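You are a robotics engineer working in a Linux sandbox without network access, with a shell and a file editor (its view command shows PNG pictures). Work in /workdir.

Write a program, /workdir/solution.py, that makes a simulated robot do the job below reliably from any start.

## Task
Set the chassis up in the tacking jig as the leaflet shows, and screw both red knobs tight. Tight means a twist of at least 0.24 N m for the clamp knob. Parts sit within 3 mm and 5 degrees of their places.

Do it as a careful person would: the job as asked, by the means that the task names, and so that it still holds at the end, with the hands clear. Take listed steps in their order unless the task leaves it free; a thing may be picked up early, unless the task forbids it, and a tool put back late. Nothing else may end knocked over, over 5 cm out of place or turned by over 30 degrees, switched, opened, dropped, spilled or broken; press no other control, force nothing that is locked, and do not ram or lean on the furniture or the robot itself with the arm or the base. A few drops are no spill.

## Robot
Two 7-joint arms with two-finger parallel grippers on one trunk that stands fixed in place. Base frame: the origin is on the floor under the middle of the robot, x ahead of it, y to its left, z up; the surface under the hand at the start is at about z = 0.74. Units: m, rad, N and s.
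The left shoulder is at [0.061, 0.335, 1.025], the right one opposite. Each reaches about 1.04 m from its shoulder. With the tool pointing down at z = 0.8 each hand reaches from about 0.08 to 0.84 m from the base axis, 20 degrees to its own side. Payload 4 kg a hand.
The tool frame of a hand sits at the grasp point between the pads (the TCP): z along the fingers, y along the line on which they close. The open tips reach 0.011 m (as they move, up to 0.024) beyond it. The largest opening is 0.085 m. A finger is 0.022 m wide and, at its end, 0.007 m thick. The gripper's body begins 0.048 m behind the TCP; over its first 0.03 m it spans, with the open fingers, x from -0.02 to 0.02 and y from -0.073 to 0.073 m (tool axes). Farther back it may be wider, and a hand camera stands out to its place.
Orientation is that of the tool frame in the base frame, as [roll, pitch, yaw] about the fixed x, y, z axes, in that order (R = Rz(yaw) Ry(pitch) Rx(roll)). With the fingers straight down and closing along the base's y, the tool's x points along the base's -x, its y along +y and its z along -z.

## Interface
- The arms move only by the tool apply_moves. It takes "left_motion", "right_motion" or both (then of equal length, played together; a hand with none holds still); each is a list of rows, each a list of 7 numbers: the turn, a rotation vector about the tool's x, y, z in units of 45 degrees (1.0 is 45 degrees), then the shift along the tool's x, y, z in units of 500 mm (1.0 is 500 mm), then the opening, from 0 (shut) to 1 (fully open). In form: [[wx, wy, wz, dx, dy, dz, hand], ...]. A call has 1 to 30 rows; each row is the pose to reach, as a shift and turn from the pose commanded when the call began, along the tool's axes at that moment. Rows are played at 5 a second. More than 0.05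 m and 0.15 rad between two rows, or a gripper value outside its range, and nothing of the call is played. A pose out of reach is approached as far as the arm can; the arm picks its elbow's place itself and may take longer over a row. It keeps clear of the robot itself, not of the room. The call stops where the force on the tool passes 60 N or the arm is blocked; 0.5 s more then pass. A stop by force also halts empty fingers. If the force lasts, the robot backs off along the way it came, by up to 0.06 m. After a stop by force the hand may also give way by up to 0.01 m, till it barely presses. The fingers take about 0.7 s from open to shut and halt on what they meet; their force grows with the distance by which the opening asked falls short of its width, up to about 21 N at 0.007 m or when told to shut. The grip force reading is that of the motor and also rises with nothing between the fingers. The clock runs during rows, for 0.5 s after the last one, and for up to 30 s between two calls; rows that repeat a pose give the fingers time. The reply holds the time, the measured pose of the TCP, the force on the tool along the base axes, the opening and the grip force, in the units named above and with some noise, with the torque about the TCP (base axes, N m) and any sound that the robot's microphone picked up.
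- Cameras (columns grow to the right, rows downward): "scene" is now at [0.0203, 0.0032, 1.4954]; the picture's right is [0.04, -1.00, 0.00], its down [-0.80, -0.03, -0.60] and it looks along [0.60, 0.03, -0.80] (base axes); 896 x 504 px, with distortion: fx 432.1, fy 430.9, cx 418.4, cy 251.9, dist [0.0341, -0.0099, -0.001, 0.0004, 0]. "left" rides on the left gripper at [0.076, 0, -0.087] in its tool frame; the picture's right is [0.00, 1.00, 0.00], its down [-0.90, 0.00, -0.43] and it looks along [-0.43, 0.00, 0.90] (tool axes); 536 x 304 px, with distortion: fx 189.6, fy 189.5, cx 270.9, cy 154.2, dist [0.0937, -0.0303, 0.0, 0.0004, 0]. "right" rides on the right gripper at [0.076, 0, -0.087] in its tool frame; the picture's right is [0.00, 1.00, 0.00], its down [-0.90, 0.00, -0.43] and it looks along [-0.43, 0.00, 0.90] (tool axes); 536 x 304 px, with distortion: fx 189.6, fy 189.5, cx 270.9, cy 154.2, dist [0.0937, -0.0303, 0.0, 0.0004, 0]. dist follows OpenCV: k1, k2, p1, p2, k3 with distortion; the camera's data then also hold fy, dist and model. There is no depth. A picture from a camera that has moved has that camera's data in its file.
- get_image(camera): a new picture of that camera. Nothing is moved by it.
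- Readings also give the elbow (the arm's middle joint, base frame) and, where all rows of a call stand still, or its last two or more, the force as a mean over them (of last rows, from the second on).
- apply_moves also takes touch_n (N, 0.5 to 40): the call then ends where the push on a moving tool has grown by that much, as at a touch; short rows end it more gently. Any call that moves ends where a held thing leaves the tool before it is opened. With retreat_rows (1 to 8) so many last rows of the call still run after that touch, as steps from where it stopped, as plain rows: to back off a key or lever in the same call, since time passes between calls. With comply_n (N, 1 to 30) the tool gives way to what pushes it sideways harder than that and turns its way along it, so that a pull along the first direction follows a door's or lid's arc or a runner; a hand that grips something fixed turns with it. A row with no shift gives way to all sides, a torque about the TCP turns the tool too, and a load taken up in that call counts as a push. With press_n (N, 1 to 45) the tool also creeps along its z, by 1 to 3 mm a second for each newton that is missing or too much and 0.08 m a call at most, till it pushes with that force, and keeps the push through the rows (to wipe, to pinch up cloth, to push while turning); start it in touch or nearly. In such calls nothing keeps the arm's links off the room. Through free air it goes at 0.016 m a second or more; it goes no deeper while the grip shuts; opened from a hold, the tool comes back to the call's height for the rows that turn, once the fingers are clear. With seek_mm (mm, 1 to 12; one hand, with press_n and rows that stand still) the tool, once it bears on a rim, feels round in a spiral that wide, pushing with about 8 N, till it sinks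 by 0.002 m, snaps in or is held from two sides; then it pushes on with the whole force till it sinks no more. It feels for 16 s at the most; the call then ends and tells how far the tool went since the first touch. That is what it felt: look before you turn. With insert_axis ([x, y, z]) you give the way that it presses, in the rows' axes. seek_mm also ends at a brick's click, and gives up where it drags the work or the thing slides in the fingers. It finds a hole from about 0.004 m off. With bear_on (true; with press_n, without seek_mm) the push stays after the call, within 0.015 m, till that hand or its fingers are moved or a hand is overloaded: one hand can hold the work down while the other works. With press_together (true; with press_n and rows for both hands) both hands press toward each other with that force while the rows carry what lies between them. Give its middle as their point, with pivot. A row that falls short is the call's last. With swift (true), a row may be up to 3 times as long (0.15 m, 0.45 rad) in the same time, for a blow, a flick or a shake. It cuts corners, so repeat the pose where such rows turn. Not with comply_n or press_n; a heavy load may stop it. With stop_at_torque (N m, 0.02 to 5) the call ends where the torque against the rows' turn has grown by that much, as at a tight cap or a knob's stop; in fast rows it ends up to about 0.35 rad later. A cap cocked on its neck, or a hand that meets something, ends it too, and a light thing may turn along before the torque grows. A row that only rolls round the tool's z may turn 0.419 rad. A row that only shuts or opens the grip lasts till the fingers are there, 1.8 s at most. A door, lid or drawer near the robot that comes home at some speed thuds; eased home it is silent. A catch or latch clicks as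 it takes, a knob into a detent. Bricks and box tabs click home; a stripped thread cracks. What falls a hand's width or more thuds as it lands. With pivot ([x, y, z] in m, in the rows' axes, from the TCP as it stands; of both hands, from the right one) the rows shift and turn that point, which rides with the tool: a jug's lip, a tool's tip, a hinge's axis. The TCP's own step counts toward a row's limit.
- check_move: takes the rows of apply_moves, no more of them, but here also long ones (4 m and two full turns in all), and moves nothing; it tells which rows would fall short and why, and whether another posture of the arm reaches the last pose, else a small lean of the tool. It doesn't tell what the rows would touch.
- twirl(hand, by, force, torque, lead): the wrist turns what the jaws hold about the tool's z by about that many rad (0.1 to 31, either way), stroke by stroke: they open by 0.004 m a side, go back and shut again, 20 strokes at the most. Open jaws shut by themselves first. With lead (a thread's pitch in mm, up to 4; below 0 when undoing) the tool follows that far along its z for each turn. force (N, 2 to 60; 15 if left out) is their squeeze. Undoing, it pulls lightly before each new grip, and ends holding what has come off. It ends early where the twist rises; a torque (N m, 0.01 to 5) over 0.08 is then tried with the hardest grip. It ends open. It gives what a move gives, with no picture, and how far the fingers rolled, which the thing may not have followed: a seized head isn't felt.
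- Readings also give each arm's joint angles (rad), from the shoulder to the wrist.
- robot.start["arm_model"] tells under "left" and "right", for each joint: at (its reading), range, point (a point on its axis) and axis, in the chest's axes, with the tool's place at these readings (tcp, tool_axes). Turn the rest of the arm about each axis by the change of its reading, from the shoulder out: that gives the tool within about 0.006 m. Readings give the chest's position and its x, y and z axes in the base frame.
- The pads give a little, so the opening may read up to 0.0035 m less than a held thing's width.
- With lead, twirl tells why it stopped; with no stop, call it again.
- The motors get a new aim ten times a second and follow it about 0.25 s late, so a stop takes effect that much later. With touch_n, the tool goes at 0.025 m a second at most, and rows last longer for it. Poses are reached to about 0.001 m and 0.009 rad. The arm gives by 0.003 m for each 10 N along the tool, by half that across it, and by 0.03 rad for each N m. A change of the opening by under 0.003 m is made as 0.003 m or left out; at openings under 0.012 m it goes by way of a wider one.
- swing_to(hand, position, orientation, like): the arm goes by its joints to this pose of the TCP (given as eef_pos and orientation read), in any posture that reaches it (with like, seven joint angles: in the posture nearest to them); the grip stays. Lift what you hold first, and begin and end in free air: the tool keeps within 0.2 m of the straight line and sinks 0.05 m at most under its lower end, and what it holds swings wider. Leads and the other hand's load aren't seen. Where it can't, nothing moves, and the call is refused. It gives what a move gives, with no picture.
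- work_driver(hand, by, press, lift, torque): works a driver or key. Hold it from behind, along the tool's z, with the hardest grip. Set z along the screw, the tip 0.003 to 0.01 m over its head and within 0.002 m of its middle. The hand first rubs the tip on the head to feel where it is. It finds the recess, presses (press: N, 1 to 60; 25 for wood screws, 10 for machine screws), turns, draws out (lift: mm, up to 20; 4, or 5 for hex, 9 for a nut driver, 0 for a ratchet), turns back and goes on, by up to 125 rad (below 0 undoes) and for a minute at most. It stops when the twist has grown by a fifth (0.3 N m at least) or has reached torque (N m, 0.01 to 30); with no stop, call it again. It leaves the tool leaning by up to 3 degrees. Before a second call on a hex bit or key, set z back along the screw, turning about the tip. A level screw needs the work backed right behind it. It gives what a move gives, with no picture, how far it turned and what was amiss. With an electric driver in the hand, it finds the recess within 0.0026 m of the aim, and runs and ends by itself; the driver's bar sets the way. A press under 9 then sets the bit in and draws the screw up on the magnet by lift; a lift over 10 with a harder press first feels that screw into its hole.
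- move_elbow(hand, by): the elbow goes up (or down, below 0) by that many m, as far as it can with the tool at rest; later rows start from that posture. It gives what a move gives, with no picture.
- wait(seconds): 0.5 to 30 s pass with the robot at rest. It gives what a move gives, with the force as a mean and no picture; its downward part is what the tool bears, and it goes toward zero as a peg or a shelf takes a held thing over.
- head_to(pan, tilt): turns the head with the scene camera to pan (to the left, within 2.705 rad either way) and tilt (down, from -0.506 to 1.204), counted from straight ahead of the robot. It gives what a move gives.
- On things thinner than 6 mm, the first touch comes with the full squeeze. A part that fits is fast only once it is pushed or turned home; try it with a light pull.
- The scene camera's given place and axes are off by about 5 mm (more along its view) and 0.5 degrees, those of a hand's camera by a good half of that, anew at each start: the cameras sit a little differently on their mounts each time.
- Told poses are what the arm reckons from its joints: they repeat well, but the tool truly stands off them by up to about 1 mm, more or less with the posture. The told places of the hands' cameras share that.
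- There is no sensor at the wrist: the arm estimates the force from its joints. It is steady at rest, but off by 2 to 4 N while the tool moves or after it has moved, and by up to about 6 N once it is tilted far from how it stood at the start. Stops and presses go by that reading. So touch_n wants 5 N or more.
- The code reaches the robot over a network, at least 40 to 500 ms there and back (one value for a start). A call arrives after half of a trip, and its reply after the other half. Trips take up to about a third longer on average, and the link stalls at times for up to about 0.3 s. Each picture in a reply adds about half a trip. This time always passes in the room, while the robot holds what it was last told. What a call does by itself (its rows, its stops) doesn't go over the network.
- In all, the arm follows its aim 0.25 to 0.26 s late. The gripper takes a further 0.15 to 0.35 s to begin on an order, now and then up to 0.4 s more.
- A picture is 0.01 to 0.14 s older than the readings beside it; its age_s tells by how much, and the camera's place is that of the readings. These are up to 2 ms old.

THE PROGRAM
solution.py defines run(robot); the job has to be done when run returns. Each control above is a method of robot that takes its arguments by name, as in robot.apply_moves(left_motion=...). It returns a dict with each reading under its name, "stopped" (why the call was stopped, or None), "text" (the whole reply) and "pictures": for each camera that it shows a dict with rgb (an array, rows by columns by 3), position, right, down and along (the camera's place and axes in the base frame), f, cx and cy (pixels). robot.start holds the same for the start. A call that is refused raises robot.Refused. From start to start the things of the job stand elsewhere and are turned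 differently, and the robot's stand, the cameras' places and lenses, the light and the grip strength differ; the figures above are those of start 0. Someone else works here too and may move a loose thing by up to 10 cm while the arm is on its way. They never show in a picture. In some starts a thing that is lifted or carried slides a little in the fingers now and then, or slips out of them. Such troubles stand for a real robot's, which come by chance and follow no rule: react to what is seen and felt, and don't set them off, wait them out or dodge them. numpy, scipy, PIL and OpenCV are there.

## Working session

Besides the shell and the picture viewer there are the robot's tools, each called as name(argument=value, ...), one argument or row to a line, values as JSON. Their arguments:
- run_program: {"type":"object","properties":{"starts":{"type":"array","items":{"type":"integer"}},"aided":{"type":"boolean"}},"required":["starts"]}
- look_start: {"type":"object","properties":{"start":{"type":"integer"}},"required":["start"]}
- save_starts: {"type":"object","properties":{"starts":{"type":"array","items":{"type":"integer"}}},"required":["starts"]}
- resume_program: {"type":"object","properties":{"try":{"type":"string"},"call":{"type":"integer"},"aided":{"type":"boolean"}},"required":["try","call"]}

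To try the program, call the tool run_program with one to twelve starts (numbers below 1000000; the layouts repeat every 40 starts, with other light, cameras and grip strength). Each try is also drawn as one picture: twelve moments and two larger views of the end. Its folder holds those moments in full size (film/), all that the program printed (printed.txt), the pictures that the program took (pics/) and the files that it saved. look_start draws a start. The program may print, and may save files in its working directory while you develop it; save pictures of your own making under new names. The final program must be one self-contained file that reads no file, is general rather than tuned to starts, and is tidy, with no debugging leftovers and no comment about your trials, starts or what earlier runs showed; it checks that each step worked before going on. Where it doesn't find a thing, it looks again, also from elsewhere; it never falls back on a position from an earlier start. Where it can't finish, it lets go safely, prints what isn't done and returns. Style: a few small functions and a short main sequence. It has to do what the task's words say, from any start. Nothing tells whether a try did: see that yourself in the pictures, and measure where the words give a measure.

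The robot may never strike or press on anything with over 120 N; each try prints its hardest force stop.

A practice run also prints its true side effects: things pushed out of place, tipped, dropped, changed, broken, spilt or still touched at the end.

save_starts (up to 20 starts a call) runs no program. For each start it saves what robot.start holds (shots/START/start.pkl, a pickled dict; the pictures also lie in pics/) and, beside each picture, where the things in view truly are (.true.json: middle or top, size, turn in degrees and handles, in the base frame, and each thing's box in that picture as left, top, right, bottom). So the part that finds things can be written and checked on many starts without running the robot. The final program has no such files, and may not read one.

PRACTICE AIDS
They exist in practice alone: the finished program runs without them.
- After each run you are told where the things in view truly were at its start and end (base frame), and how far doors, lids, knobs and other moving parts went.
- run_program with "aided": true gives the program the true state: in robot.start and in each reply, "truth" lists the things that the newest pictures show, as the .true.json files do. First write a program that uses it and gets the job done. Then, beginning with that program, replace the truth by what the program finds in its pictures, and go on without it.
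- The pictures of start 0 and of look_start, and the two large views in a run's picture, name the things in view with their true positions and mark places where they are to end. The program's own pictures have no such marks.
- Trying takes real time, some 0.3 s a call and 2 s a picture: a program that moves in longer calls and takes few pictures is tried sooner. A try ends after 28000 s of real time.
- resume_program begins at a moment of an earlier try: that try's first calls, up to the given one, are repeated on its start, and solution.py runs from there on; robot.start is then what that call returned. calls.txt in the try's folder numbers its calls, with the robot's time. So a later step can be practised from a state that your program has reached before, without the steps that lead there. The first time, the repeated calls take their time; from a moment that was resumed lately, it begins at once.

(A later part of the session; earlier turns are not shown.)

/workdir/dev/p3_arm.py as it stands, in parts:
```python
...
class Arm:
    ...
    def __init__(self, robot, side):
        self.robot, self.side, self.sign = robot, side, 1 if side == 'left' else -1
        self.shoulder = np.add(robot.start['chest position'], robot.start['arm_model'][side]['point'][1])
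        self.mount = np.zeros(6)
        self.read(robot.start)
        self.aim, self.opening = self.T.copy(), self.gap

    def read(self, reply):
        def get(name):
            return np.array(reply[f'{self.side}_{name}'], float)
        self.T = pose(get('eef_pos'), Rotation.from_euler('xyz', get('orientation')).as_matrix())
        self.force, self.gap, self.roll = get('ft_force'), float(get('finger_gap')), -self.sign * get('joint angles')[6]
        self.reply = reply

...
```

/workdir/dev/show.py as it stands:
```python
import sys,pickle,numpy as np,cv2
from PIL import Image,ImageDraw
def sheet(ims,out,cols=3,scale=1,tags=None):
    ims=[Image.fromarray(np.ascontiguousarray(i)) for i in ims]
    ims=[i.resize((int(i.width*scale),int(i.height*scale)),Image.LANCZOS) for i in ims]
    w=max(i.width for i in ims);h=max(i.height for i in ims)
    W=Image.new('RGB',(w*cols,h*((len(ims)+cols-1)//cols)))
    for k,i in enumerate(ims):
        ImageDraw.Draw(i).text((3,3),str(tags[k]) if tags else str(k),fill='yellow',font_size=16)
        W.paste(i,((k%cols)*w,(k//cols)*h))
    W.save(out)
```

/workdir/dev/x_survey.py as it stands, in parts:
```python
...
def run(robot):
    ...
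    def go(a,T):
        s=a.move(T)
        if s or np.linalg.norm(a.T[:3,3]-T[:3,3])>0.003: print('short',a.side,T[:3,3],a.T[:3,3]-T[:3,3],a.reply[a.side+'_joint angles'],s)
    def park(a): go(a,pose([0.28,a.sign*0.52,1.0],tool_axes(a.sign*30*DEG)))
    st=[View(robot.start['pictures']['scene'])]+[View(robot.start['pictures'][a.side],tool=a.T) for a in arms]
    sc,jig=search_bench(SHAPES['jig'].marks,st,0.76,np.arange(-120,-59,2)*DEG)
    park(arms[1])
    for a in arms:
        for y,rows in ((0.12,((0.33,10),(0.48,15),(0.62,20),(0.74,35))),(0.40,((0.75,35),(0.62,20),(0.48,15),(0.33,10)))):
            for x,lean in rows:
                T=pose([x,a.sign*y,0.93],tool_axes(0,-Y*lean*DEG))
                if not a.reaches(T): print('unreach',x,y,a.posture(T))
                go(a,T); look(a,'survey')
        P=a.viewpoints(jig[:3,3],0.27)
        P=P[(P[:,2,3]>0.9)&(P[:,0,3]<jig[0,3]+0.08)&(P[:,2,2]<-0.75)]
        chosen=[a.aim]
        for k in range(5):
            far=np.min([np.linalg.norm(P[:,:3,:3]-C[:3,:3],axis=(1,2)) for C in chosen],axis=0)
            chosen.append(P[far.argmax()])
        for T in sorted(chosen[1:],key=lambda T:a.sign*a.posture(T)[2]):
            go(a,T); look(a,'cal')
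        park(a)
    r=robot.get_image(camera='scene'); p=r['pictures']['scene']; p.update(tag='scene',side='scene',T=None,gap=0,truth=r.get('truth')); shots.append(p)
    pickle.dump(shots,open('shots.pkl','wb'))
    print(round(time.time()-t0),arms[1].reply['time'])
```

run_program(
  starts=[5],
  aided=true,
)

```text
start 5: the program crashed; ended at 1 s after 1 calls; force stops 0; side effects: none; picture: runs/009_start5/film.png
truly, at the start (base frame, m): chassis channel middle [0.416, 0.31, 0.76], turned 85.0 degrees; spine plate middle [0.73, 0.354, 0.767], turned -103.0 degrees; vented end wall middle [0.661, 0.429, 0.767], turned -13.0 degrees; arched divider middle [0.644, 0.355, 0.767], turned -13.0 degrees; arched divider middle [0.635, 0.318, 0.767], turned -13.0 degrees; vented end wall middle [0.653, 0.392, 0.767], turned -13.0 degrees; copper backing bar middle [0.856, -0.301, 0.746], turned -169.0 degrees; locating pin middle [0.634, -0.158, 0.748], turned 30.0 degrees; weld boss middle [0.827, -0.312, 0.748], turned -77.0 degrees; heel post middle [0.767, 0.089, 0.775], turned -161.0 degrees; clamp strap middle [0.586, -0.31, 0.745], turned -64.0 degrees; thick washer middle [0.701, -0.265, 0.768], turned -87.0 degrees; copper backing bar middle [0.535, -0.17, 0.746], turned 132.0 degrees; locating pin middle [0.917, -0.183, 0.762], turned -78.0 degrees; weld boss middle [0.724, -0.383, 0.748], turned 41.0 degrees; heel post middle [0.618, -0.166, 0.775], turned -62.0 degrees
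truly, at the end (base frame, m): chassis channel middle [0.416, 0.31, 0.76], turned 85.0 degrees; spine plate middle [0.73, 0.354, 0.767], turned -103.0 degrees; vented end wall middle [0.661, 0.429, 0.767], turned -13.0 degrees; arched divider middle [0.644, 0.355, 0.767], turned -13.0 degrees; arched divider middle [0.635, 0.318, 0.767], turned -13.0 degrees; vented end wall middle [0.653, 0.392, 0.767], turned -13.0 degrees; copper backing bar middle [0.856, -0.301, 0.746], turned -169.0 degrees; locating pin middle [0.634, -0.158, 0.748], turned 30.0 degrees; weld boss middle [0.827, -0.312, 0.748], turned -77.0 degrees; heel post middle [0.767, 0.089, 0.775], turned -161.0 degrees; clamp strap middle [0.586, -0.31, 0.745], turned -64.0 degrees; thick washer middle [0.701, -0.265, 0.768], turned -87.0 degrees; copper backing bar middle [0.535, -0.17, 0.746], turned 132.0 degrees; locating pin middle [0.917, -0.183, 0.762], turned -78.0 degrees; weld boss middle [0.724, -0.383, 0.748], turned 41.0 degrees; heel post middle [0.618, -0.166, 0.775], turned -62.0 degrees
Traceback (most recent call last):
  File "solution.py", line 516, in run
    park(arms[1])
    ~~~~^^^^^^^^^
  File "solution.py", line 513, in park
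    def park(a): go(a,pose([0.28,a.sign*0.52,1.0],tool_axes(a.sign*30*DEG)))
                 ~~^^^^^^^^^^^^^^^^^^^^^^^^^^^^^^^^^^^^^^^^^^^^^^^^^^^^^^^^^
  File "solution.py", line 511, in go
    s=a.move(T)
  File "solution.py", line 484, in move
    return self.play(self.between(self.aim, T, step), **options)
           ~~~~~~~~~^^^^^^^^^^^^^^^^^^^^^^^^^^^^^^^^^^^^^^^^^^^^
  File "solution.py", line 473, in play
    self.follow(self.robot.apply_moves(**{f'{self.side}_motion': np.array(rows).tolist()}, **options))
                ~~~~~~~~~~~~~~~~~~~~~~^^^^^^^^^^^^^^^^^^^^^^^^^^^^^^^^^^^^^^^^^^^^^^^^^^^^^^^^^^^^^^^
Refused: 1.0035294117647058 is not a number from 0 to 1
```

```bash
cd /workdir/dev; sed -i 's/self.aim, self.opening = self.T.copy(), self.gap/self.aim, self.opening = self.T.copy(), min(self.gap, WIDE)/' p3_arm.py; cat p0_head.py p1_shapes.py p2_vision.py p3_arm.py x_survey.py > ../solution.py
```

```text
(no output)
```

run_program(
  starts=[5],
  aided=true,
)

```text
start 5: the program ran to its end; ended at 120 s after 61 calls; force stops 0; side effects: none; picture: runs/010_start5/film.png
truly, at the start (base frame, m): chassis channel middle [0.416, 0.31, 0.76], turned 85.0 degrees; spine plate middle [0.73, 0.354, 0.767], turned -103.0 degrees; vented end wall middle [0.661, 0.429, 0.767], turned -13.0 degrees; arched divider middle [0.644, 0.355, 0.767], turned -13.0 degrees; arched divider middle [0.635, 0.318, 0.767], turned -13.0 degrees; vented end wall middle [0.653, 0.392, 0.767], turned -13.0 degrees; copper backing bar middle [0.856, -0.301, 0.746], turned -169.0 degrees; locating pin middle [0.634, -0.158, 0.748], turned 30.0 degrees; weld boss middle [0.827, -0.312, 0.748], turned -77.0 degrees; heel post middle [0.767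, 0.089, 0.775], turned -161.0 degrees; clamp strap middle [0.586, -0.31, 0.745], turned -64.0 degrees; thick washer middle [0.701, -0.265, 0.768], turned -87.0 degrees; copper backing bar middle [0.535, -0.17, 0.746], turned 132.0 degrees; locating pin middle [0.917, -0.183, 0.762], turned -78.0 degrees; weld boss middle [0.724, -0.383, 0.748], turned 41.0 degrees; heel post middle [0.618, -0.166, 0.775], turned -62.0 degrees
truly, at the end (base frame, m): chassis channel middle [0.416, 0.31, 0.76], turned 85.0 degrees; spine plate middle [0.73, 0.354, 0.767], turned -103.0 degrees; vented end wall middle [0.661, 0.429, 0.767], turned -13.0 degrees; arched divider middle [0.644, 0.355, 0.767], turned -13.0 degrees; arched divider middle [0.635, 0.318, 0.767], turned -13.0 degrees; vented end wall middle [0.653, 0.392, 0.767], turned -13.0 degrees; copper backing bar middle [0.856, -0.301, 0.746], turned -169.0 degrees; locating pin middle [0.634, -0.158, 0.748], turned 30.0 degrees; weld boss middle [0.827, -0.312, 0.748], turned -77.0 degrees; heel post middle [0.767, 0.089, 0.775], turned -161.0 degrees; clamp strap middle [0.586, -0.31, 0.745], turned -64.0 degrees; thick washer middle [0.701, -0.265, 0.768], turned -87.0 degrees; copper backing bar middle [0.535, -0.17, 0.746], turned 132.0 degrees; locating pin middle [0.917, -0.183, 0.762], turned -78.0 degrees; weld boss middle [0.724, -0.383, 0.748], turned 41.0 degrees; heel post middle [0.618, -0.166, 0.775], turned -62.0 degrees
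94 119.4
```

```bash
cd /workdir/dev; cat > /tmp/a.py <<'E'
import sys; sys.path.insert(0,'/workdir/dev')
from show import *
S=pickle.load(open('/workdir/runs/010_start5/shots.pkl','rb'))
sheet([p['rgb'] for p in S[13:26]]+[S[3]['rgb'],S[4]['rgb']],'/workdir/v/a.png',cols=3)
E
python /tmp/a.py; head -20 ../runs/010_start5/calls.txt | cut -c1-150
```

```text
1 5.6 s apply_moves
2 8.1 s apply_moves
3 13.3 s apply_moves
4 15.1 s apply_moves
5 15.4 s get_image
6 17.3 s apply_moves
7 17.7 s get_image
8 19.8 s apply_moves
9 20.2 s get_image
10 22.2 s apply_moves
11 22.6 s get_image
12 25.3 s apply_moves
13 25.8 s get_image
14 27.9 s apply_moves
15 28.3 s get_image
16 30.1 s apply_moves
17 30.5 s get_image
18 32.5 s apply_moves
19 32.9 s get_image
20 40.3 s apply_moves
```

View /workdir/v/a.png

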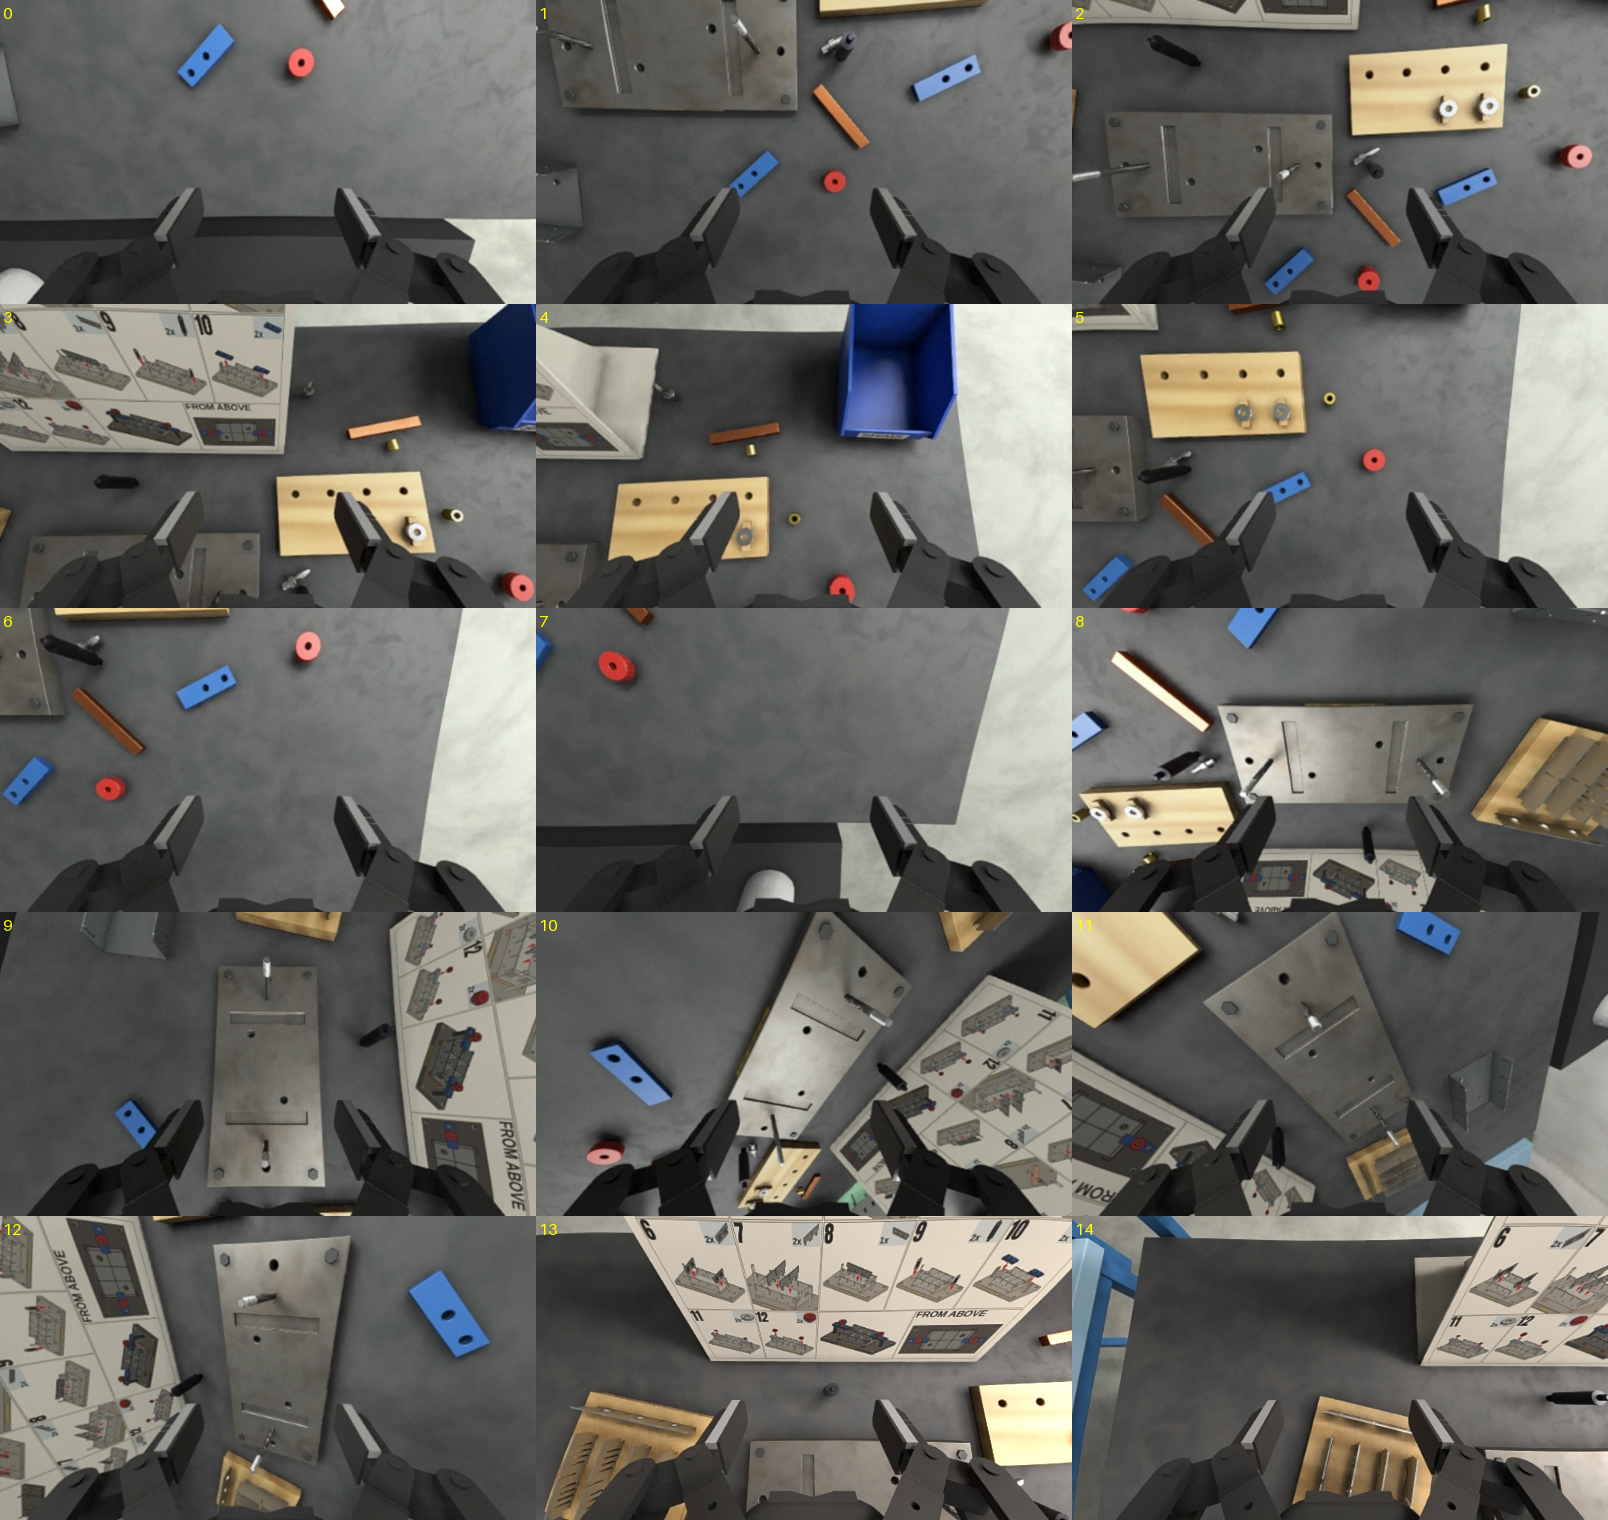

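```bash
cd /workdir/dev; python - <<'E'
s=open('x_survey.py').read()
s=s.replace("((0.12,((0.33,10),(0.48,15),(0.62,20),(0.74,35))),(0.40,((0.75,35),(0.62,20),(0.48,15),(0.33,10))))","((0.13,((0.40,12),(0.53,18),(0.65,25),(0.76,40))),(0.37,((0.76,40),(0.65,25),(0.53,18),(0.40,12))))").replace("range(5)","range(4)")
open('x_survey.py','w').write(s)
E
cat p0_head.py p1_shapes.py p2_vision.py p3_arm.py x_survey.py > ../solution.py
```

```text
(no output)
```

run_program(
  starts=[0,7,9,10,15,18,22,24,25,26,38,39],
  aided=true,
)

```text
start 0: the program ran to its end; ended at 89 s after 57 calls; force stops 0; side effects: none; picture: runs/011_start0/film.png
truly, at the start (base frame, m): chassis channel middle [0.443, 0.077, 0.76], turned -54.0 degrees; spine plate middle [0.707, 0.312, 0.767], turned -115.0 degrees; vented end wall middle [0.655, 0.399, 0.767], turned -25.0 degrees; arched divider middle [0.623, 0.33, 0.767], turned -25.0 degrees; arched divider middle [0.607, 0.295, 0.767], turned -25.0 degrees; vented end wall middle [0.639, 0.365, 0.767], turned -25.0 degrees; copper backing bar middle [0.479, -0.293, 0.746], turned 93.0 degrees; locating pin middle [0.603, -0.289, 0.762], turned 177.0 degrees; weld boss middle [0.587, 0.103, 0.768], turned -177.0 degrees; heel post middle [0.561, -0.276, 0.775], turned 84.0 degrees; clamp strap middle [0.514, -0.208, 0.745], turned -122.0 degrees; thick washer middle [0.664, -0.264, 0.768], turned -96.0 degrees; copper backing bar middle [0.909, -0.309, 0.746], turned -176.0 degrees; locating pin middle [0.527, -0.386, 0.762], turned -28.0 degrees; weld boss middle [0.587, 0.034, 0.768], turned -148.0 degrees; heel post middle [0.787, -0.031, 0.775], turned -7.0 degrees
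truly, at the end (base frame, m): chassis channel middle [0.443, 0.077, 0.76], turned -54.0 degrees; spine plate middle [0.707, 0.312, 0.767], turned -115.0 degrees; vented end wall middle [0.655, 0.399, 0.767], turned -25.0 degrees; arched divider middle [0.623, 0.33, 0.767], turned -25.0 degrees; arched divider middle [0.607, 0.295, 0.767], turned -25.0 degrees; vented end wall middle [0.639, 0.365, 0.767], turned -25.0 degrees; copper backing bar middle [0.479, -0.293, 0.746], turned 93.0 degrees; locating pin middle [0.603, -0.289, 0.762], turned 177.0 degrees; weld boss middle [0.587, 0.103, 0.768], turned -177.0 degrees; heel post middle [0.561, -0.276, 0.775], turned 84.0 degrees; clamp strap middle [0.514, -0.208, 0.745], turned -122.0 degrees; thick washer middle [0.664, -0.264, 0.768], turned -96.0 degrees; copper backing bar middle [0.909, -0.309, 0.746], turned -176.0 degrees; locating pin middle [0.527, -0.386, 0.762], turned -28.0 degrees; weld boss middle [0.587, 0.034, 0.768], turned -148.0 degrees; heel post middle [0.787, -0.031, 0.775], turned -7.0 degrees
unreach 0.76 0.37 (array(0.52128353), np.float64(0.21579159613384138), np.float64(-0.2576241710712979))
unreach 0.76 0.37 (array(0.52429255), np.float64(0.22177599753094324), np.float64(0.2539219801704886))
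89 89.2

start 7: the program ran to its end; ended at 92 s after 57 calls; force stops 0; side effects: none; picture: runs/011_start7/film.png
truly, at the start (base frame, m): chassis channel middle [0.393, 0.097, 0.76], turned -154.0 degrees; spine plate middle [0.74, 0.284, 0.767], turned -68.0 degrees; vented end wall middle [0.641, 0.305, 0.767], turned 22.0 degrees; arched divider middle [0.669, 0.234, 0.767], turned 22.0 degrees; arched divider middle [0.684, 0.199, 0.767], turned 22.0 degrees; vented end wall middle [0.655, 0.269, 0.767], turned 22.0 degrees; copper backing bar middle [0.941, -0.352, 0.746], turned -141.0 degrees; locating pin middle [0.866, -0.308, 0.762], turned -53.0 degrees; weld boss middle [0.41, -0.328, 0.748], turned -176.0 degrees; heel post middle [0.78, -0.177, 0.775], turned 147.0 degrees; clamp strap middle [0.434, -0.24, 0.745], turned -157.0 degrees; thick washer middle [0.641, -0.393, 0.768], turned -70.0 degrees; copper backing bar middle [0.767, -0.057, 0.746], turned 166.0 degrees; locating pin middle [0.693, -0.555, 0.762], turned -112.0 degrees; weld boss middle [0.49, -0.259, 0.748], turned 22.0 degrees; heel post middle [0.802, -0.346, 0.775], turned -32.0 degrees
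truly, at the end (base frame, m): chassis channel middle [0.393, 0.097, 0.76], turned -154.0 degrees; spine plate middle [0.74, 0.284, 0.767], turned -68.0 degrees; vented end wall middle [0.641, 0.305, 0.767], turned 22.0 degrees; arched divider middle [0.669, 0.234, 0.767], turned 22.0 degrees; arched divider middle [0.684, 0.199, 0.767], turned 22.0 degrees; vented end wall middle [0.655, 0.269, 0.767], turned 22.0 degrees; copper backing bar middle [0.941, -0.352, 0.746], turned -141.0 degrees; locating pin middle [0.866, -0.308, 0.762], turned -53.0 degrees; weld boss middle [0.41, -0.328, 0.748], turned -176.0 degrees; heel post middle [0.78, -0.177, 0.775], turned 147.0 degrees; clamp strap middle [0.434, -0.24, 0.745], turned -157.0 degrees; thick washer middle [0.641, -0.393, 0.768], turned -70.0 degrees; copper backing bar middle [0.767, -0.057, 0.746], turned 166.0 degrees; locating pin middle [0.693, -0.555, 0.762], turned -112.0 degrees; weld boss middle [0.49, -0.259, 0.748], turned 22.0 degrees; heel post middle [0.802, -0.346, 0.775], turned -32.0 degrees
unreach 0.76 0.37 (array(0.52046117), np.float64(0.21381697065112143), np.float64(-0.2600203099941686))
unreach 0.76 0.37 (array(0.52525273), np.float64(0.22351262144669826), np.float64(0.2575554396968246))
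short right [ 0.28 -0.52  1.  ] [ 0.0027 -0.0025  0.0003] [-2.618, -0.278, -1.578, 1.963, -0.297, 1.194, 0.637] None
79 91.9

start 9: the program ran to its end; ended at 87 s after 57 calls; force stops 0; side effects: none; picture: runs/011_start9/film.png
truly, at the start (base frame, m): chassis channel middle [0.373, 0.108, 0.76], turned 47.0 degrees; spine plate middle [0.734, 0.406, 0.767], turned -123.0 degrees; vented end wall middle [0.695, 0.499, 0.767], turned -33.0 degrees; arched divider middle [0.654, 0.436, 0.767], turned -33.0 degrees; arched divider middle [0.633, 0.404, 0.767], turned -33.0 degrees; vented end wall middle [0.674, 0.468, 0.767], turned -33.0 degrees; copper backing bar middle [0.425, -0.028, 0.746], turned -103.0 degrees; locating pin middle [0.492, 0.114, 0.748], turned 90.0 degrees; weld boss middle [0.543, -0.328, 0.748], turned 2.0 degrees; heel post middle [0.782, 0.156, 0.775], turned 1.0 degrees; clamp strap middle [0.424, -0.105, 0.745], turned 32.0 degrees; thick washer middle [0.692, -0.237, 0.768], turned -86.0 degrees; copper backing bar middle [0.6, -0.258, 0.746], turned 16.0 degrees; locating pin middle [0.311, -0.158, 0.762], turned 77.0 degrees; weld boss middle [0.651, 0.147, 0.768], turned 26.0 degrees; heel post middle [0.729, -0.09, 0.775], turned 73.0 degrees
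truly, at the end (base frame, m): chassis channel middle [0.373, 0.108, 0.76], turned 47.0 degrees; spine plate middle [0.734, 0.406, 0.767], turned -123.0 degrees; vented end wall middle [0.695, 0.499, 0.767], turned -33.0 degrees; arched divider middle [0.654, 0.436, 0.767], turned -33.0 degrees; arched divider middle [0.633, 0.404, 0.767], turned -33.0 degrees; vented end wall middle [0.674, 0.468, 0.767], turned -33.0 degrees; copper backing bar middle [0.425, -0.028, 0.746], turned -103.0 degrees; locating pin middle [0.492, 0.114, 0.748], turned 90.0 degrees; weld boss middle [0.543, -0.328, 0.748], turned 2.0 degrees; heel post middle [0.782, 0.156, 0.775], turned 1.0 degrees; clamp strap middle [0.424, -0.105, 0.745], turned 32.0 degrees; thick washer middle [0.692, -0.237, 0.768], turned -86.0 degrees; copper backing bar middle [0.6, -0.258, 0.746], turned 16.0 degrees; locating pin middle [0.311, -0.158, 0.762], turned 77.0 degrees; weld boss middle [0.651, 0.147, 0.768], turned 26.0 degrees; heel post middle [0.729, -0.09, 0.775], turned 73.0 degrees
unreach 0.76 0.37 (array(0.52151687), np.float64(0.21585017387451652), np.float64(-0.25741039594139337))
unreach 0.76 0.37 (array(0.52502665), np.float64(0.22291107059569626), np.float64(0.2546173074699272))
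86 86.9

start 10: the program ran to its end; ended at 81 s after 54 calls; force stops 0; side effects: none; picture: runs/011_start10/film.png
truly, at the start (base frame, m): chassis channel middle [0.513, 0.224, 0.76], turned 92.0 degrees; spine plate middle [0.789, 0.344, 0.767], turned -79.0 degrees; vented end wall middle [0.696, 0.384, 0.767], turned 11.0 degrees; arched divider middle [0.71, 0.31, 0.767], turned 11.0 degrees; arched divider middle [0.717, 0.272, 0.767], turned 11.0 degrees; vented end wall middle [0.703, 0.347, 0.767], turned 11.0 degrees; copper backing bar middle [0.483, -0.062, 0.746], turned -102.0 degrees; locating pin middle [0.532, 0.067, 0.762], turned 97.0 degrees; weld boss middle [0.648, 0.071, 0.765], turned 44.0 degrees; heel post middle [0.92, -0.355, 0.775], turned 3.0 degrees; clamp strap middle [0.516, -0.296, 0.745], turned -147.0 degrees; thick washer middle [0.749, -0.326, 0.768], turned -90.0 degrees; copper backing bar middle [0.537, -0.173, 0.746], turned -132.0 degrees; locating pin middle [0.564, -0.442, 0.762], turned 145.0 degrees; weld boss middle [0.648, -0.041, 0.768], turned 120.0 degrees; heel post middle [0.608, -0.488, 0.775], turned 148.0 degrees
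truly, at the end (base frame, m): chassis channel middle [0.513, 0.224, 0.76], turned 92.0 degrees; spine plate middle [0.789, 0.344, 0.767], turned -79.0 degrees; vented end wall middle [0.696, 0.384, 0.767], turned 11.0 degrees; arched divider middle [0.71, 0.31, 0.767], turned 11.0 degrees; arched divider middle [0.717, 0.272, 0.767], turned 11.0 degrees; vented end wall middle [0.703, 0.347, 0.767], turned 11.0 degrees; copper backing bar middle [0.483, -0.062, 0.746], turned -102.0 degrees; locating pin middle [0.532, 0.067, 0.762], turned 97.0 degrees; weld boss middle [0.648, 0.071, 0.765], turned 44.0 degrees; heel post middle [0.92, -0.355, 0.775], turned 3.0 degrees; clamp strap middle [0.516, -0.296, 0.745], turned -147.0 degrees; thick washer middle [0.749, -0.326, 0.768], turned -90.0 degrees; copper backing bar middle [0.537, -0.173, 0.746], turned -132.0 degrees; locating pin middle [0.564, -0.442, 0.762], turned 145.0 degrees; weld boss middle [0.648, -0.041, 0.768], turned 120.0 degrees; heel post middle [0.608, -0.488, 0.775], turned 148.0 degrees
unreach 0.76 0.37 (array(0.52436141), np.float64(0.2217151881050322), np.float64(-0.25392870867860085))
unreach 0.76 0.37 (array(0.52425869), np.float64(0.22148350299286973), np.float64(0.2534712744085022))
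81 81.3

start 15: the program ran to its end; ended at 92 s after 56 calls; force stops 0; side effects: none; picture: runs/011_start15/film.png
truly, at the start (base frame, m): chassis channel middle [0.368, 0.248, 0.76], turned -31.0 degrees; spine plate middle [0.718, 0.344, 0.767], turned -93.0 degrees; vented end wall middle [0.637, 0.405, 0.767], turned -3.0 degrees; arched divider middle [0.633, 0.329, 0.767], turned -3.0 degrees; arched divider middle [0.631, 0.291, 0.767], turned -3.0 degrees; vented end wall middle [0.635, 0.367, 0.767], turned -3.0 degrees; copper backing bar middle [0.547, -0.225, 0.746], turned 124.0 degrees; locating pin middle [0.568, -0.415, 0.762], turned 66.0 degrees; weld boss middle [0.763, -0.318, 0.766], turned 105.0 degrees; heel post middle [0.581, -0.461, 0.775], turned 129.0 degrees; clamp strap middle [0.54, -0.343, 0.745], turned 38.0 degrees; thick washer middle [0.678, -0.252, 0.768], turned -84.0 degrees; copper backing bar middle [0.438, -0.026, 0.746], turned -7.0 degrees; locating pin middle [0.382, -0.415, 0.762], turned 112.0 degrees; weld boss middle [0.468, -0.227, 0.748], turned -98.0 degrees; heel post middle [0.716, -0.406, 0.775], turned -129.0 degrees
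truly, at the end (base frame, m): chassis channel middle [0.368, 0.248, 0.76], turned -31.0 degrees; spine plate middle [0.718, 0.344, 0.767], turned -93.0 degrees; vented end wall middle [0.637, 0.405, 0.767], turned -3.0 degrees; arched divider middle [0.633, 0.329, 0.767], turned -3.0 degrees; arched divider middle [0.631, 0.291, 0.767], turned -3.0 degrees; vented end wall middle [0.635, 0.367, 0.767], turned -3.0 degrees; copper backing bar middle [0.547, -0.225, 0.746], turned 124.0 degrees; locating pin middle [0.568, -0.415, 0.762], turned 66.0 degrees; weld boss middle [0.763, -0.318, 0.766], turned 105.0 degrees; heel post middle [0.581, -0.461, 0.775], turned 129.0 degrees; clamp strap middle [0.54, -0.343, 0.745], turned 38.0 degrees; thick washer middle [0.678, -0.252, 0.768], turned -84.0 degrees; copper backing bar middle [0.438, -0.026, 0.746], turned -7.0 degrees; locating pin middle [0.382, -0.415, 0.762], turned 112.0 degrees; weld boss middle [0.468, -0.227, 0.748], turned -98.0 degrees; heel post middle [0.716, -0.406, 0.775], turned -129.0 degrees
unreach 0.76 0.37 (array(0.52416268), np.float64(0.22129693644286177), np.float64(-0.253698793280689))
unreach 0.76 0.37 (array(0.52406667), np.float64(0.2211104273359635), np.float64(0.25392665075800047))
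86 92.0

start 18: the program ran to its end; ended at 87 s after 57 calls; force stops 0; side effects: none; picture: runs/011_start18/film.png
truly, at the start (base frame, m): chassis channel middle [0.397, 0.1, 0.76], turned -141.0 degrees; spine plate middle [0.792, 0.286, 0.767], turned -83.0 degrees; vented end wall middle [0.702, 0.333, 0.767], turned 7.0 degrees; arched divider middle [0.711, 0.257, 0.767], turned 7.0 degrees; arched divider middle [0.715, 0.22, 0.767], turned 7.0 degrees; vented end wall middle [0.706, 0.295, 0.767], turned 7.0 degrees; copper backing bar middle [0.388, -0.141, 0.746], turned 79.0 degrees; locating pin middle [0.493, -0.456, 0.762], turned -149.0 degrees; weld boss middle [0.483, -0.249, 0.748], turned 78.0 degrees; heel post middle [0.481, -0.136, 0.775], turned -20.0 degrees; clamp strap middle [0.373, -0.341, 0.745], turned 118.0 degrees; thick washer middle [0.699, -0.376, 0.768], turned -90.0 degrees; copper backing bar middle [0.757, -0.169, 0.746], turned -16.0 degrees; locating pin middle [0.678, -0.238, 0.767], turned 154.0 degrees; weld boss middle [0.558, -0.296, 0.748], turned -166.0 degrees; heel post middle [0.439, -0.192, 0.775], turned -10.0 degrees
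truly, at the end (base frame, m): chassis channel middle [0.397, 0.1, 0.76], turned -141.0 degrees; spine plate middle [0.792, 0.286, 0.767], turned -83.0 degrees; vented end wall middle [0.702, 0.333, 0.767], turned 7.0 degrees; arched divider middle [0.711, 0.257, 0.767], turned 7.0 degrees; arched divider middle [0.715, 0.22, 0.767], turned 7.0 degrees; vented end wall middle [0.706, 0.295, 0.767], turned 7.0 degrees; copper backing bar middle [0.388, -0.141, 0.746], turned 79.0 degrees; locating pin middle [0.493, -0.456, 0.762], turned -149.0 degrees; weld boss middle [0.483, -0.249, 0.748], turned 78.0 degrees; heel post middle [0.481, -0.136, 0.775], turned -20.0 degrees; clamp strap middle [0.373, -0.341, 0.745], turned 118.0 degrees; thick washer middle [0.699, -0.376, 0.768], turned -90.0 degrees; copper backing bar middle [0.757, -0.169, 0.746], turned -16.0 degrees; locating pin middle [0.678, -0.238, 0.767], turned 154.0 degrees; weld boss middle [0.558, -0.296, 0.748], turned -166.0 degrees; heel post middle [0.439, -0.192, 0.775], turned -10.0 degrees
unreach 0.76 0.37 (array(0.52091304), np.float64(0.2151439844154685), np.float64(-0.2599797433386128))
unreach 0.76 0.37 (array(0.52487533), np.float64(0.2229412417280348), np.float64(0.2532443761737769))
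83 87.3

start 22: the program ran to its end; ended at 86 s after 55 calls; force stops 0; side effects: none; picture: runs/011_start22/film.png
truly, at the start (base frame, m): chassis channel middle [0.494, 0.316, 0.76], turned 178.0 degrees; spine plate middle [0.826, 0.45, 0.767], turned -89.0 degrees; vented end wall middle [0.741, 0.506, 0.767], turned 1.0 degrees; arched divider middle [0.743, 0.43, 0.767], turned 1.0 degrees; arched divider middle [0.743, 0.392, 0.767], turned 1.0 degrees; vented end wall middle [0.742, 0.468, 0.767], turned 1.0 degrees; copper backing bar middle [0.529, 0.18, 0.746], turned 143.0 degrees; locating pin middle [0.792, 0.296, 0.762], turned 153.0 degrees; weld boss middle [0.604, -0.252, 0.748], turned -128.0 degrees; heel post middle [0.774, -0.344, 0.775], turned -36.0 degrees; clamp strap middle [0.535, -0.206, 0.745], turned 119.0 degrees; thick washer middle [0.773, -0.213, 0.768], turned -78.0 degrees; copper backing bar middle [0.679, -0.426, 0.746], turned 94.0 degrees; locating pin middle [0.516, 0.076, 0.762], turned 39.0 degrees; weld boss middle [0.744, -0.003, 0.768], turned 138.0 degrees; heel post middle [0.812, 0.059, 0.775], turned 131.0 degrees
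truly, at the end (base frame, m): chassis channel middle [0.494, 0.316, 0.76], turned 178.0 degrees; spine plate middle [0.826, 0.45, 0.767], turned -89.0 degrees; vented end wall middle [0.741, 0.506, 0.767], turned 1.0 degrees; arched divider middle [0.743, 0.43, 0.767], turned 1.0 degrees; arched divider middle [0.743, 0.392, 0.767], turned 1.0 degrees; vented end wall middle [0.742, 0.468, 0.767], turned 1.0 degrees; copper backing bar middle [0.529, 0.18, 0.746], turned 143.0 degrees; locating pin middle [0.792, 0.296, 0.762], turned 153.0 degrees; weld boss middle [0.604, -0.252, 0.748], turned -128.0 degrees; heel post middle [0.774, -0.344, 0.775], turned -36.0 degrees; clamp strap middle [0.535, -0.206, 0.745], turned 119.0 degrees; thick washer middle [0.773, -0.213, 0.768], turned -78.0 degrees; copper backing bar middle [0.679, -0.426, 0.746], turned 94.0 degrees; locating pin middle [0.516, 0.076, 0.762], turned 39.0 degrees; weld boss middle [0.744, -0.003, 0.768], turned 138.0 degrees; heel post middle [0.812, 0.059, 0.775], turned 131.0 degrees
unreach 0.76 0.37 (array(0.52240799), np.float64(0.21776683651486733), np.float64(-0.2550660585559414))
unreach 0.76 0.37 (array(0.52181882), np.float64(0.21656348346331344), np.float64(0.25505991548928464))
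75 85.6

start 24: the program ran to its end; ended at 94 s after 54 calls; force stops 0; side effects: none; picture: runs/011_start24/film.png
truly, at the start (base frame, m): chassis channel middle [0.415, 0.072, 0.76], turned 23.0 degrees; spine plate middle [0.838, 0.335, 0.767], turned -93.0 degrees; vented end wall middle [0.757, 0.396, 0.767], turned -3.0 degrees; arched divider middle [0.753, 0.32, 0.767], turned -3.0 degrees; arched divider middle [0.751, 0.282, 0.767], turned -3.0 degrees; vented end wall middle [0.755, 0.358, 0.767], turned -3.0 degrees; copper backing bar middle [0.694, -0.47, 0.746], turned -81.0 degrees; locating pin middle [0.701, -0.217, 0.767], turned -162.0 degrees; weld boss middle [0.582, 0.064, 0.748], turned 89.0 degrees; heel post middle [0.799, -0.184, 0.775], turned -60.0 degrees; clamp strap middle [0.571, -0.244, 0.745], turned 72.0 degrees; thick washer middle [0.719, -0.348, 0.768], turned -98.0 degrees; copper backing bar middle [0.491, -0.056, 0.746], turned -110.0 degrees; locating pin middle [0.636, -0.389, 0.762], turned -178.0 degrees; weld boss middle [0.544, -0.337, 0.748], turned -154.0 degrees; heel post middle [1.016, -0.308, 0.775], turned 38.0 degrees
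truly, at the end (base frame, m): chassis channel middle [0.415, 0.072, 0.76], turned 23.0 degrees; spine plate middle [0.838, 0.335, 0.767], turned -93.0 degrees; vented end wall middle [0.757, 0.396, 0.767], turned -3.0 degrees; arched divider middle [0.753, 0.32, 0.767], turned -3.0 degrees; arched divider middle [0.751, 0.282, 0.767], turned -3.0 degrees; vented end wall middle [0.755, 0.358, 0.767], turned -3.0 degrees; copper backing bar middle [0.694, -0.47, 0.746], turned -81.0 degrees; locating pin middle [0.701, -0.217, 0.767], turned -162.0 degrees; weld boss middle [0.582, 0.064, 0.748], turned 89.0 degrees; heel post middle [0.799, -0.184, 0.775], turned -60.0 degrees; clamp strap middle [0.571, -0.244, 0.745], turned 72.0 degrees; thick washer middle [0.719, -0.348, 0.768], turned -98.0 degrees; copper backing bar middle [0.491, -0.056, 0.746], turned -110.0 degrees; locating pin middle [0.636, -0.389, 0.762], turned -178.0 degrees; weld boss middle [0.544, -0.337, 0.748], turned -154.0 degrees; heel post middle [1.016, -0.308, 0.775], turned 38.0 degrees
unreach 0.76 0.37 (array(0.52347726), np.float64(0.21990221791513775), np.float64(-0.2539207242723922))
unreach 0.76 0.37 (array(0.52269596), np.float64(0.21832401451330363), np.float64(0.2543727937682859))
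79 93.7

start 25: the program ran to its end; ended at 88 s after 57 calls; force stops 0; side effects: none; picture: runs/011_start25/film.png
truly, at the start (base frame, m): chassis channel middle [0.391, 0.395, 0.76], turned -96.0 degrees; spine plate middle [0.754, 0.379, 0.767], turned -94.0 degrees; vented end wall middle [0.673, 0.442, 0.767], turned -4.0 degrees; arched divider middle [0.669, 0.366, 0.767], turned -4.0 degrees; arched divider middle [0.666, 0.328, 0.767], turned -4.0 degrees; vented end wall middle [0.671, 0.404, 0.767], turned -4.0 degrees; copper backing bar middle [0.569, -0.244, 0.746], turned -166.0 degrees; locating pin middle [0.898, -0.188, 0.762], turned -167.0 degrees; weld boss middle [0.475, -0.333, 0.76], turned -6.0 degrees; heel post middle [0.813, -0.199, 0.775], turned -160.0 degrees; clamp strap middle [0.48, 0.013, 0.745], turned -168.0 degrees; thick washer middle [0.699, -0.226, 0.768], turned -90.0 degrees; copper backing bar middle [0.447, -0.346, 0.746], turned -73.0 degrees; locating pin middle [0.577, -0.109, 0.762], turned 167.0 degrees; weld boss middle [0.656, -0.023, 0.768], turned -179.0 degrees; heel post middle [0.633, -0.171, 0.749], turned -88.0 degrees
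truly, at the end (base frame, m): chassis channel middle [0.391, 0.395, 0.76], turned -96.0 degrees; spine plate middle [0.754, 0.379, 0.767], turned -94.0 degrees; vented end wall middle [0.673, 0.442, 0.767], turned -4.0 degrees; arched divider middle [0.669, 0.366, 0.767], turned -4.0 degrees; arched divider middle [0.666, 0.328, 0.767], turned -4.0 degrees; vented end wall middle [0.671, 0.404, 0.767], turned -4.0 degrees; copper backing bar middle [0.569, -0.244, 0.746], turned -166.0 degrees; locating pin middle [0.898, -0.188, 0.762], turned -167.0 degrees; weld boss middle [0.475, -0.333, 0.76], turned -6.0 degrees; heel post middle [0.813, -0.199, 0.775], turned -160.0 degrees; clamp strap middle [0.48, 0.013, 0.745], turned -168.0 degrees; thick washer middle [0.699, -0.226, 0.768], turned -90.0 degrees; copper backing bar middle [0.447, -0.346, 0.746], turned -73.0 degrees; locating pin middle [0.577, -0.109, 0.762], turned 167.0 degrees; weld boss middle [0.656, -0.023, 0.768], turned -179.0 degrees; heel post middle [0.633, -0.171, 0.749], turned -88.0 degrees
unreach 0.76 0.37 (array(0.52331246), np.float64(0.21977766951402608), np.float64(-0.254141825239059))
unreach 0.76 0.37 (array(0.52349116), np.float64(0.22006009219541356), np.float64(0.25230392482354524))
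78 87.9

start 26: the program ran to its end; ended at 105 s after 56 calls; force stops 0; side effects: none; picture: runs/011_start26/film.png
truly, at the start (base frame, m): chassis channel middle [0.537, 0.27, 0.76], turned -80.0 degrees; spine plate middle [0.812, 0.266, 0.767], turned -94.0 degrees; vented end wall middle [0.732, 0.329, 0.767], turned -4.0 degrees; arched divider middle [0.727, 0.253, 0.767], turned -4.0 degrees; arched divider middle [0.724, 0.215, 0.767], turned -4.0 degrees; vented end wall middle [0.73, 0.291, 0.767], turned -4.0 degrees; copper backing bar middle [0.473, -0.021, 0.746], turned -150.0 degrees; locating pin middle [0.79, -0.16, 0.762], turned 91.0 degrees; weld boss middle [0.576, 0.022, 0.764], turned -173.0 degrees; heel post middle [0.479, -0.171, 0.775], turned 109.0 degrees; clamp strap middle [0.358, -0.092, 0.745], turned -101.0 degrees; thick washer middle [0.699, -0.376, 0.768], turned -90.0 degrees; copper backing bar middle [0.547, -0.332, 0.746], turned -103.0 degrees; locating pin middle [0.719, -0.533, 0.762], turned -70.0 degrees; weld boss middle [0.479, -0.128, 0.748], turned 120.0 degrees; heel post middle [0.812, -0.412, 0.775], turned 113.0 degrees
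truly, at the end (base frame, m): chassis channel middle [0.537, 0.27, 0.76], turned -80.0 degrees; spine plate middle [0.812, 0.266, 0.767], turned -94.0 degrees; vented end wall middle [0.732, 0.329, 0.767], turned -4.0 degrees; arched divider middle [0.727, 0.253, 0.767], turned -4.0 degrees; arched divider middle [0.724, 0.215, 0.767], turned -4.0 degrees; vented end wall middle [0.73, 0.291, 0.767], turned -4.0 degrees; copper backing bar middle [0.473, -0.021, 0.746], turned -150.0 degrees; locating pin middle [0.79, -0.16, 0.762], turned 91.0 degrees; weld boss middle [0.576, 0.022, 0.764], turned -173.0 degrees; heel post middle [0.479, -0.171, 0.775], turned 109.0 degrees; clamp strap middle [0.358, -0.092, 0.745], turned -101.0 degrees; thick washer middle [0.699, -0.376, 0.768], turned -90.0 degrees; copper backing bar middle [0.547, -0.332, 0.746], turned -103.0 degrees; locating pin middle [0.719, -0.533, 0.762], turned -70.0 degrees; weld boss middle [0.479, -0.128, 0.748], turned 120.0 degrees; heel post middle [0.812, -0.412, 0.775], turned 113.0 degrees
unreach 0.76 0.37 (array(0.52269596), np.float64(0.21832401451330363), np.float64(-0.2543727937682859))
unreach 0.76 0.37 (array(0.52536216), np.float64(0.22385515086641974), np.float64(0.255738136785178))
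94 104.3

start 38: the program ran to its end; ended at 85 s after 57 calls; force stops 0; side effects: none; picture: runs/011_start38/film.png
truly, at the start (base frame, m): chassis channel middle [0.355, 0.263, 0.76], turned -24.0 degrees; spine plate middle [0.755, 0.38, 0.767], turned -75.0 degrees; vented end wall middle [0.659, 0.413, 0.767], turned 15.0 degrees; arched divider middle [0.678, 0.34, 0.767], turned 15.0 degrees; arched divider middle [0.688, 0.303, 0.767], turned 15.0 degrees; vented end wall middle [0.669, 0.377, 0.767], turned 15.0 degrees; copper backing bar middle [0.852, -0.275, 0.746], turned 159.0 degrees; locating pin middle [0.76, 0.062, 0.762], turned -142.0 degrees; weld boss middle [0.471, -0.153, 0.748], turned 147.0 degrees; heel post middle [0.466, -0.063, 0.775], turned 96.0 degrees; clamp strap middle [0.463, 0.091, 0.745], turned -152.0 degrees; thick washer middle [0.699, -0.276, 0.768], turned -90.0 degrees; copper backing bar middle [0.773, -0.413, 0.746], turned 131.0 degrees; locating pin middle [0.572, -0.155, 0.762], turned -62.0 degrees; weld boss middle [0.836, -0.317, 0.76], turned -68.0 degrees; heel post middle [0.768, -0.131, 0.775], turned 83.0 degrees
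truly, at the end (base frame, m): chassis channel middle [0.355, 0.263, 0.76], turned -24.0 degrees; spine plate middle [0.755, 0.38, 0.767], turned -75.0 degrees; vented end wall middle [0.659, 0.413, 0.767], turned 15.0 degrees; arched divider middle [0.678, 0.34, 0.767], turned 15.0 degrees; arched divider middle [0.688, 0.303, 0.767], turned 15.0 degrees; vented end wall middle [0.669, 0.377, 0.767], turned 15.0 degrees; copper backing bar middle [0.852, -0.275, 0.746], turned 159.0 degrees; locating pin middle [0.76, 0.062, 0.762], turned -142.0 degrees; weld boss middle [0.471, -0.153, 0.748], turned 147.0 degrees; heel post middle [0.466, -0.063, 0.775], turned 96.0 degrees; clamp strap middle [0.463, 0.091, 0.745], turned -152.0 degrees; thick washer middle [0.699, -0.276, 0.768], turned -90.0 degrees; copper backing bar middle [0.773, -0.413, 0.746], turned 131.0 degrees; locating pin middle [0.572, -0.155, 0.762], turned -62.0 degrees; weld boss middle [0.836, -0.317, 0.76], turned -68.0 degrees; heel post middle [0.768, -0.131, 0.775], turned 83.0 degrees
unreach 0.76 0.37 (array(0.52168897), np.float64(0.21608476436026183), np.float64(-0.25483335680860414))
unreach 0.76 0.37 (array(0.52307275), np.float64(0.21895539846291814), np.float64(0.2557713101057769))
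85 85.1

start 39: the program ran to its end; ended at 92 s after 54 calls; force stops 0; side effects: none; picture: runs/011_start39/film.png
truly, at the start (base frame, m): chassis channel middle [0.487, 0.276, 0.76], turned 94.0 degrees; spine plate middle [0.756, 0.299, 0.767], turned -91.0 degrees; vented end wall middle [0.673, 0.358, 0.767], turned -1.0 degrees; arched divider middle [0.672, 0.282, 0.767], turned -1.0 degrees; arched divider middle [0.671, 0.244, 0.767], turned -1.0 degrees; vented end wall middle [0.673, 0.32, 0.767], turned -1.0 degrees; copper backing bar middle [0.654, -0.397, 0.746], turned -8.0 degrees; locating pin middle [0.607, -0.275, 0.762], turned -76.0 degrees; weld boss middle [0.503, -0.107, 0.748], turned -28.0 degrees; heel post middle [0.371, -0.205, 0.775], turned 5.0 degrees; clamp strap middle [0.46, -0.402, 0.745], turned -20.0 degrees; thick washer middle [0.731, -0.31, 0.768], turned -100.0 degrees; copper backing bar middle [0.729, -0.524, 0.746], turned -49.0 degrees; locating pin middle [0.883, -0.396, 0.762], turned 33.0 degrees; weld boss middle [0.708, -0.497, 0.748], turned -143.0 degrees; heel post middle [0.903, -0.226, 0.775], turned -168.0 degrees
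truly, at the end (base frame, m): chassis channel middle [0.487, 0.276, 0.76], turned 94.0 degrees; spine plate middle [0.756, 0.299, 0.767], turned -91.0 degrees; vented end wall middle [0.673, 0.358, 0.767], turned -1.0 degrees; arched divider middle [0.672, 0.282, 0.767], turned -1.0 degrees; arched divider middle [0.671, 0.244, 0.767], turned -1.0 degrees; vented end wall middle [0.673, 0.32, 0.767], turned -1.0 degrees; copper backing bar middle [0.654, -0.397, 0.746], turned -8.0 degrees; locating pin middle [0.607, -0.275, 0.762], turned -76.0 degrees; weld boss middle [0.503, -0.107, 0.748], turned -28.0 degrees; heel post middle [0.371, -0.205, 0.775], turned 5.0 degrees; clamp strap middle [0.46, -0.402, 0.745], turned -20.0 degrees; thick washer middle [0.731, -0.31, 0.768], turned -100.0 degrees; copper backing bar middle [0.729, -0.524, 0.746], turned -49.0 degrees; locating pin middle [0.883, -0.396, 0.762], turned 33.0 degrees; weld boss middle [0.708, -0.497, 0.748], turned -143.0 degrees; heel post middle [0.903, -0.226, 0.775], turned -168.0 degrees
unreach 0.76 0.37 (array(0.52212086), np.float64(0.21727821763559987), np.float64(-0.252724192347863))
unreach 0.76 0.37 (array(0.52582146), np.float64(0.22517073010405234), np.float64(0.25931391731272896))
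87 91.4
```

```bash
ls /workdir/runs
```

```text
003_start0
004_start0
005_start0
006_start0
007_start0
008_start8
009_start5
010_start5
011_start0
011_start10
011_start15
011_start18
011_start22
011_start24
011_start25
011_start26
011_start38
011_start39
011_start7
011_start9
```

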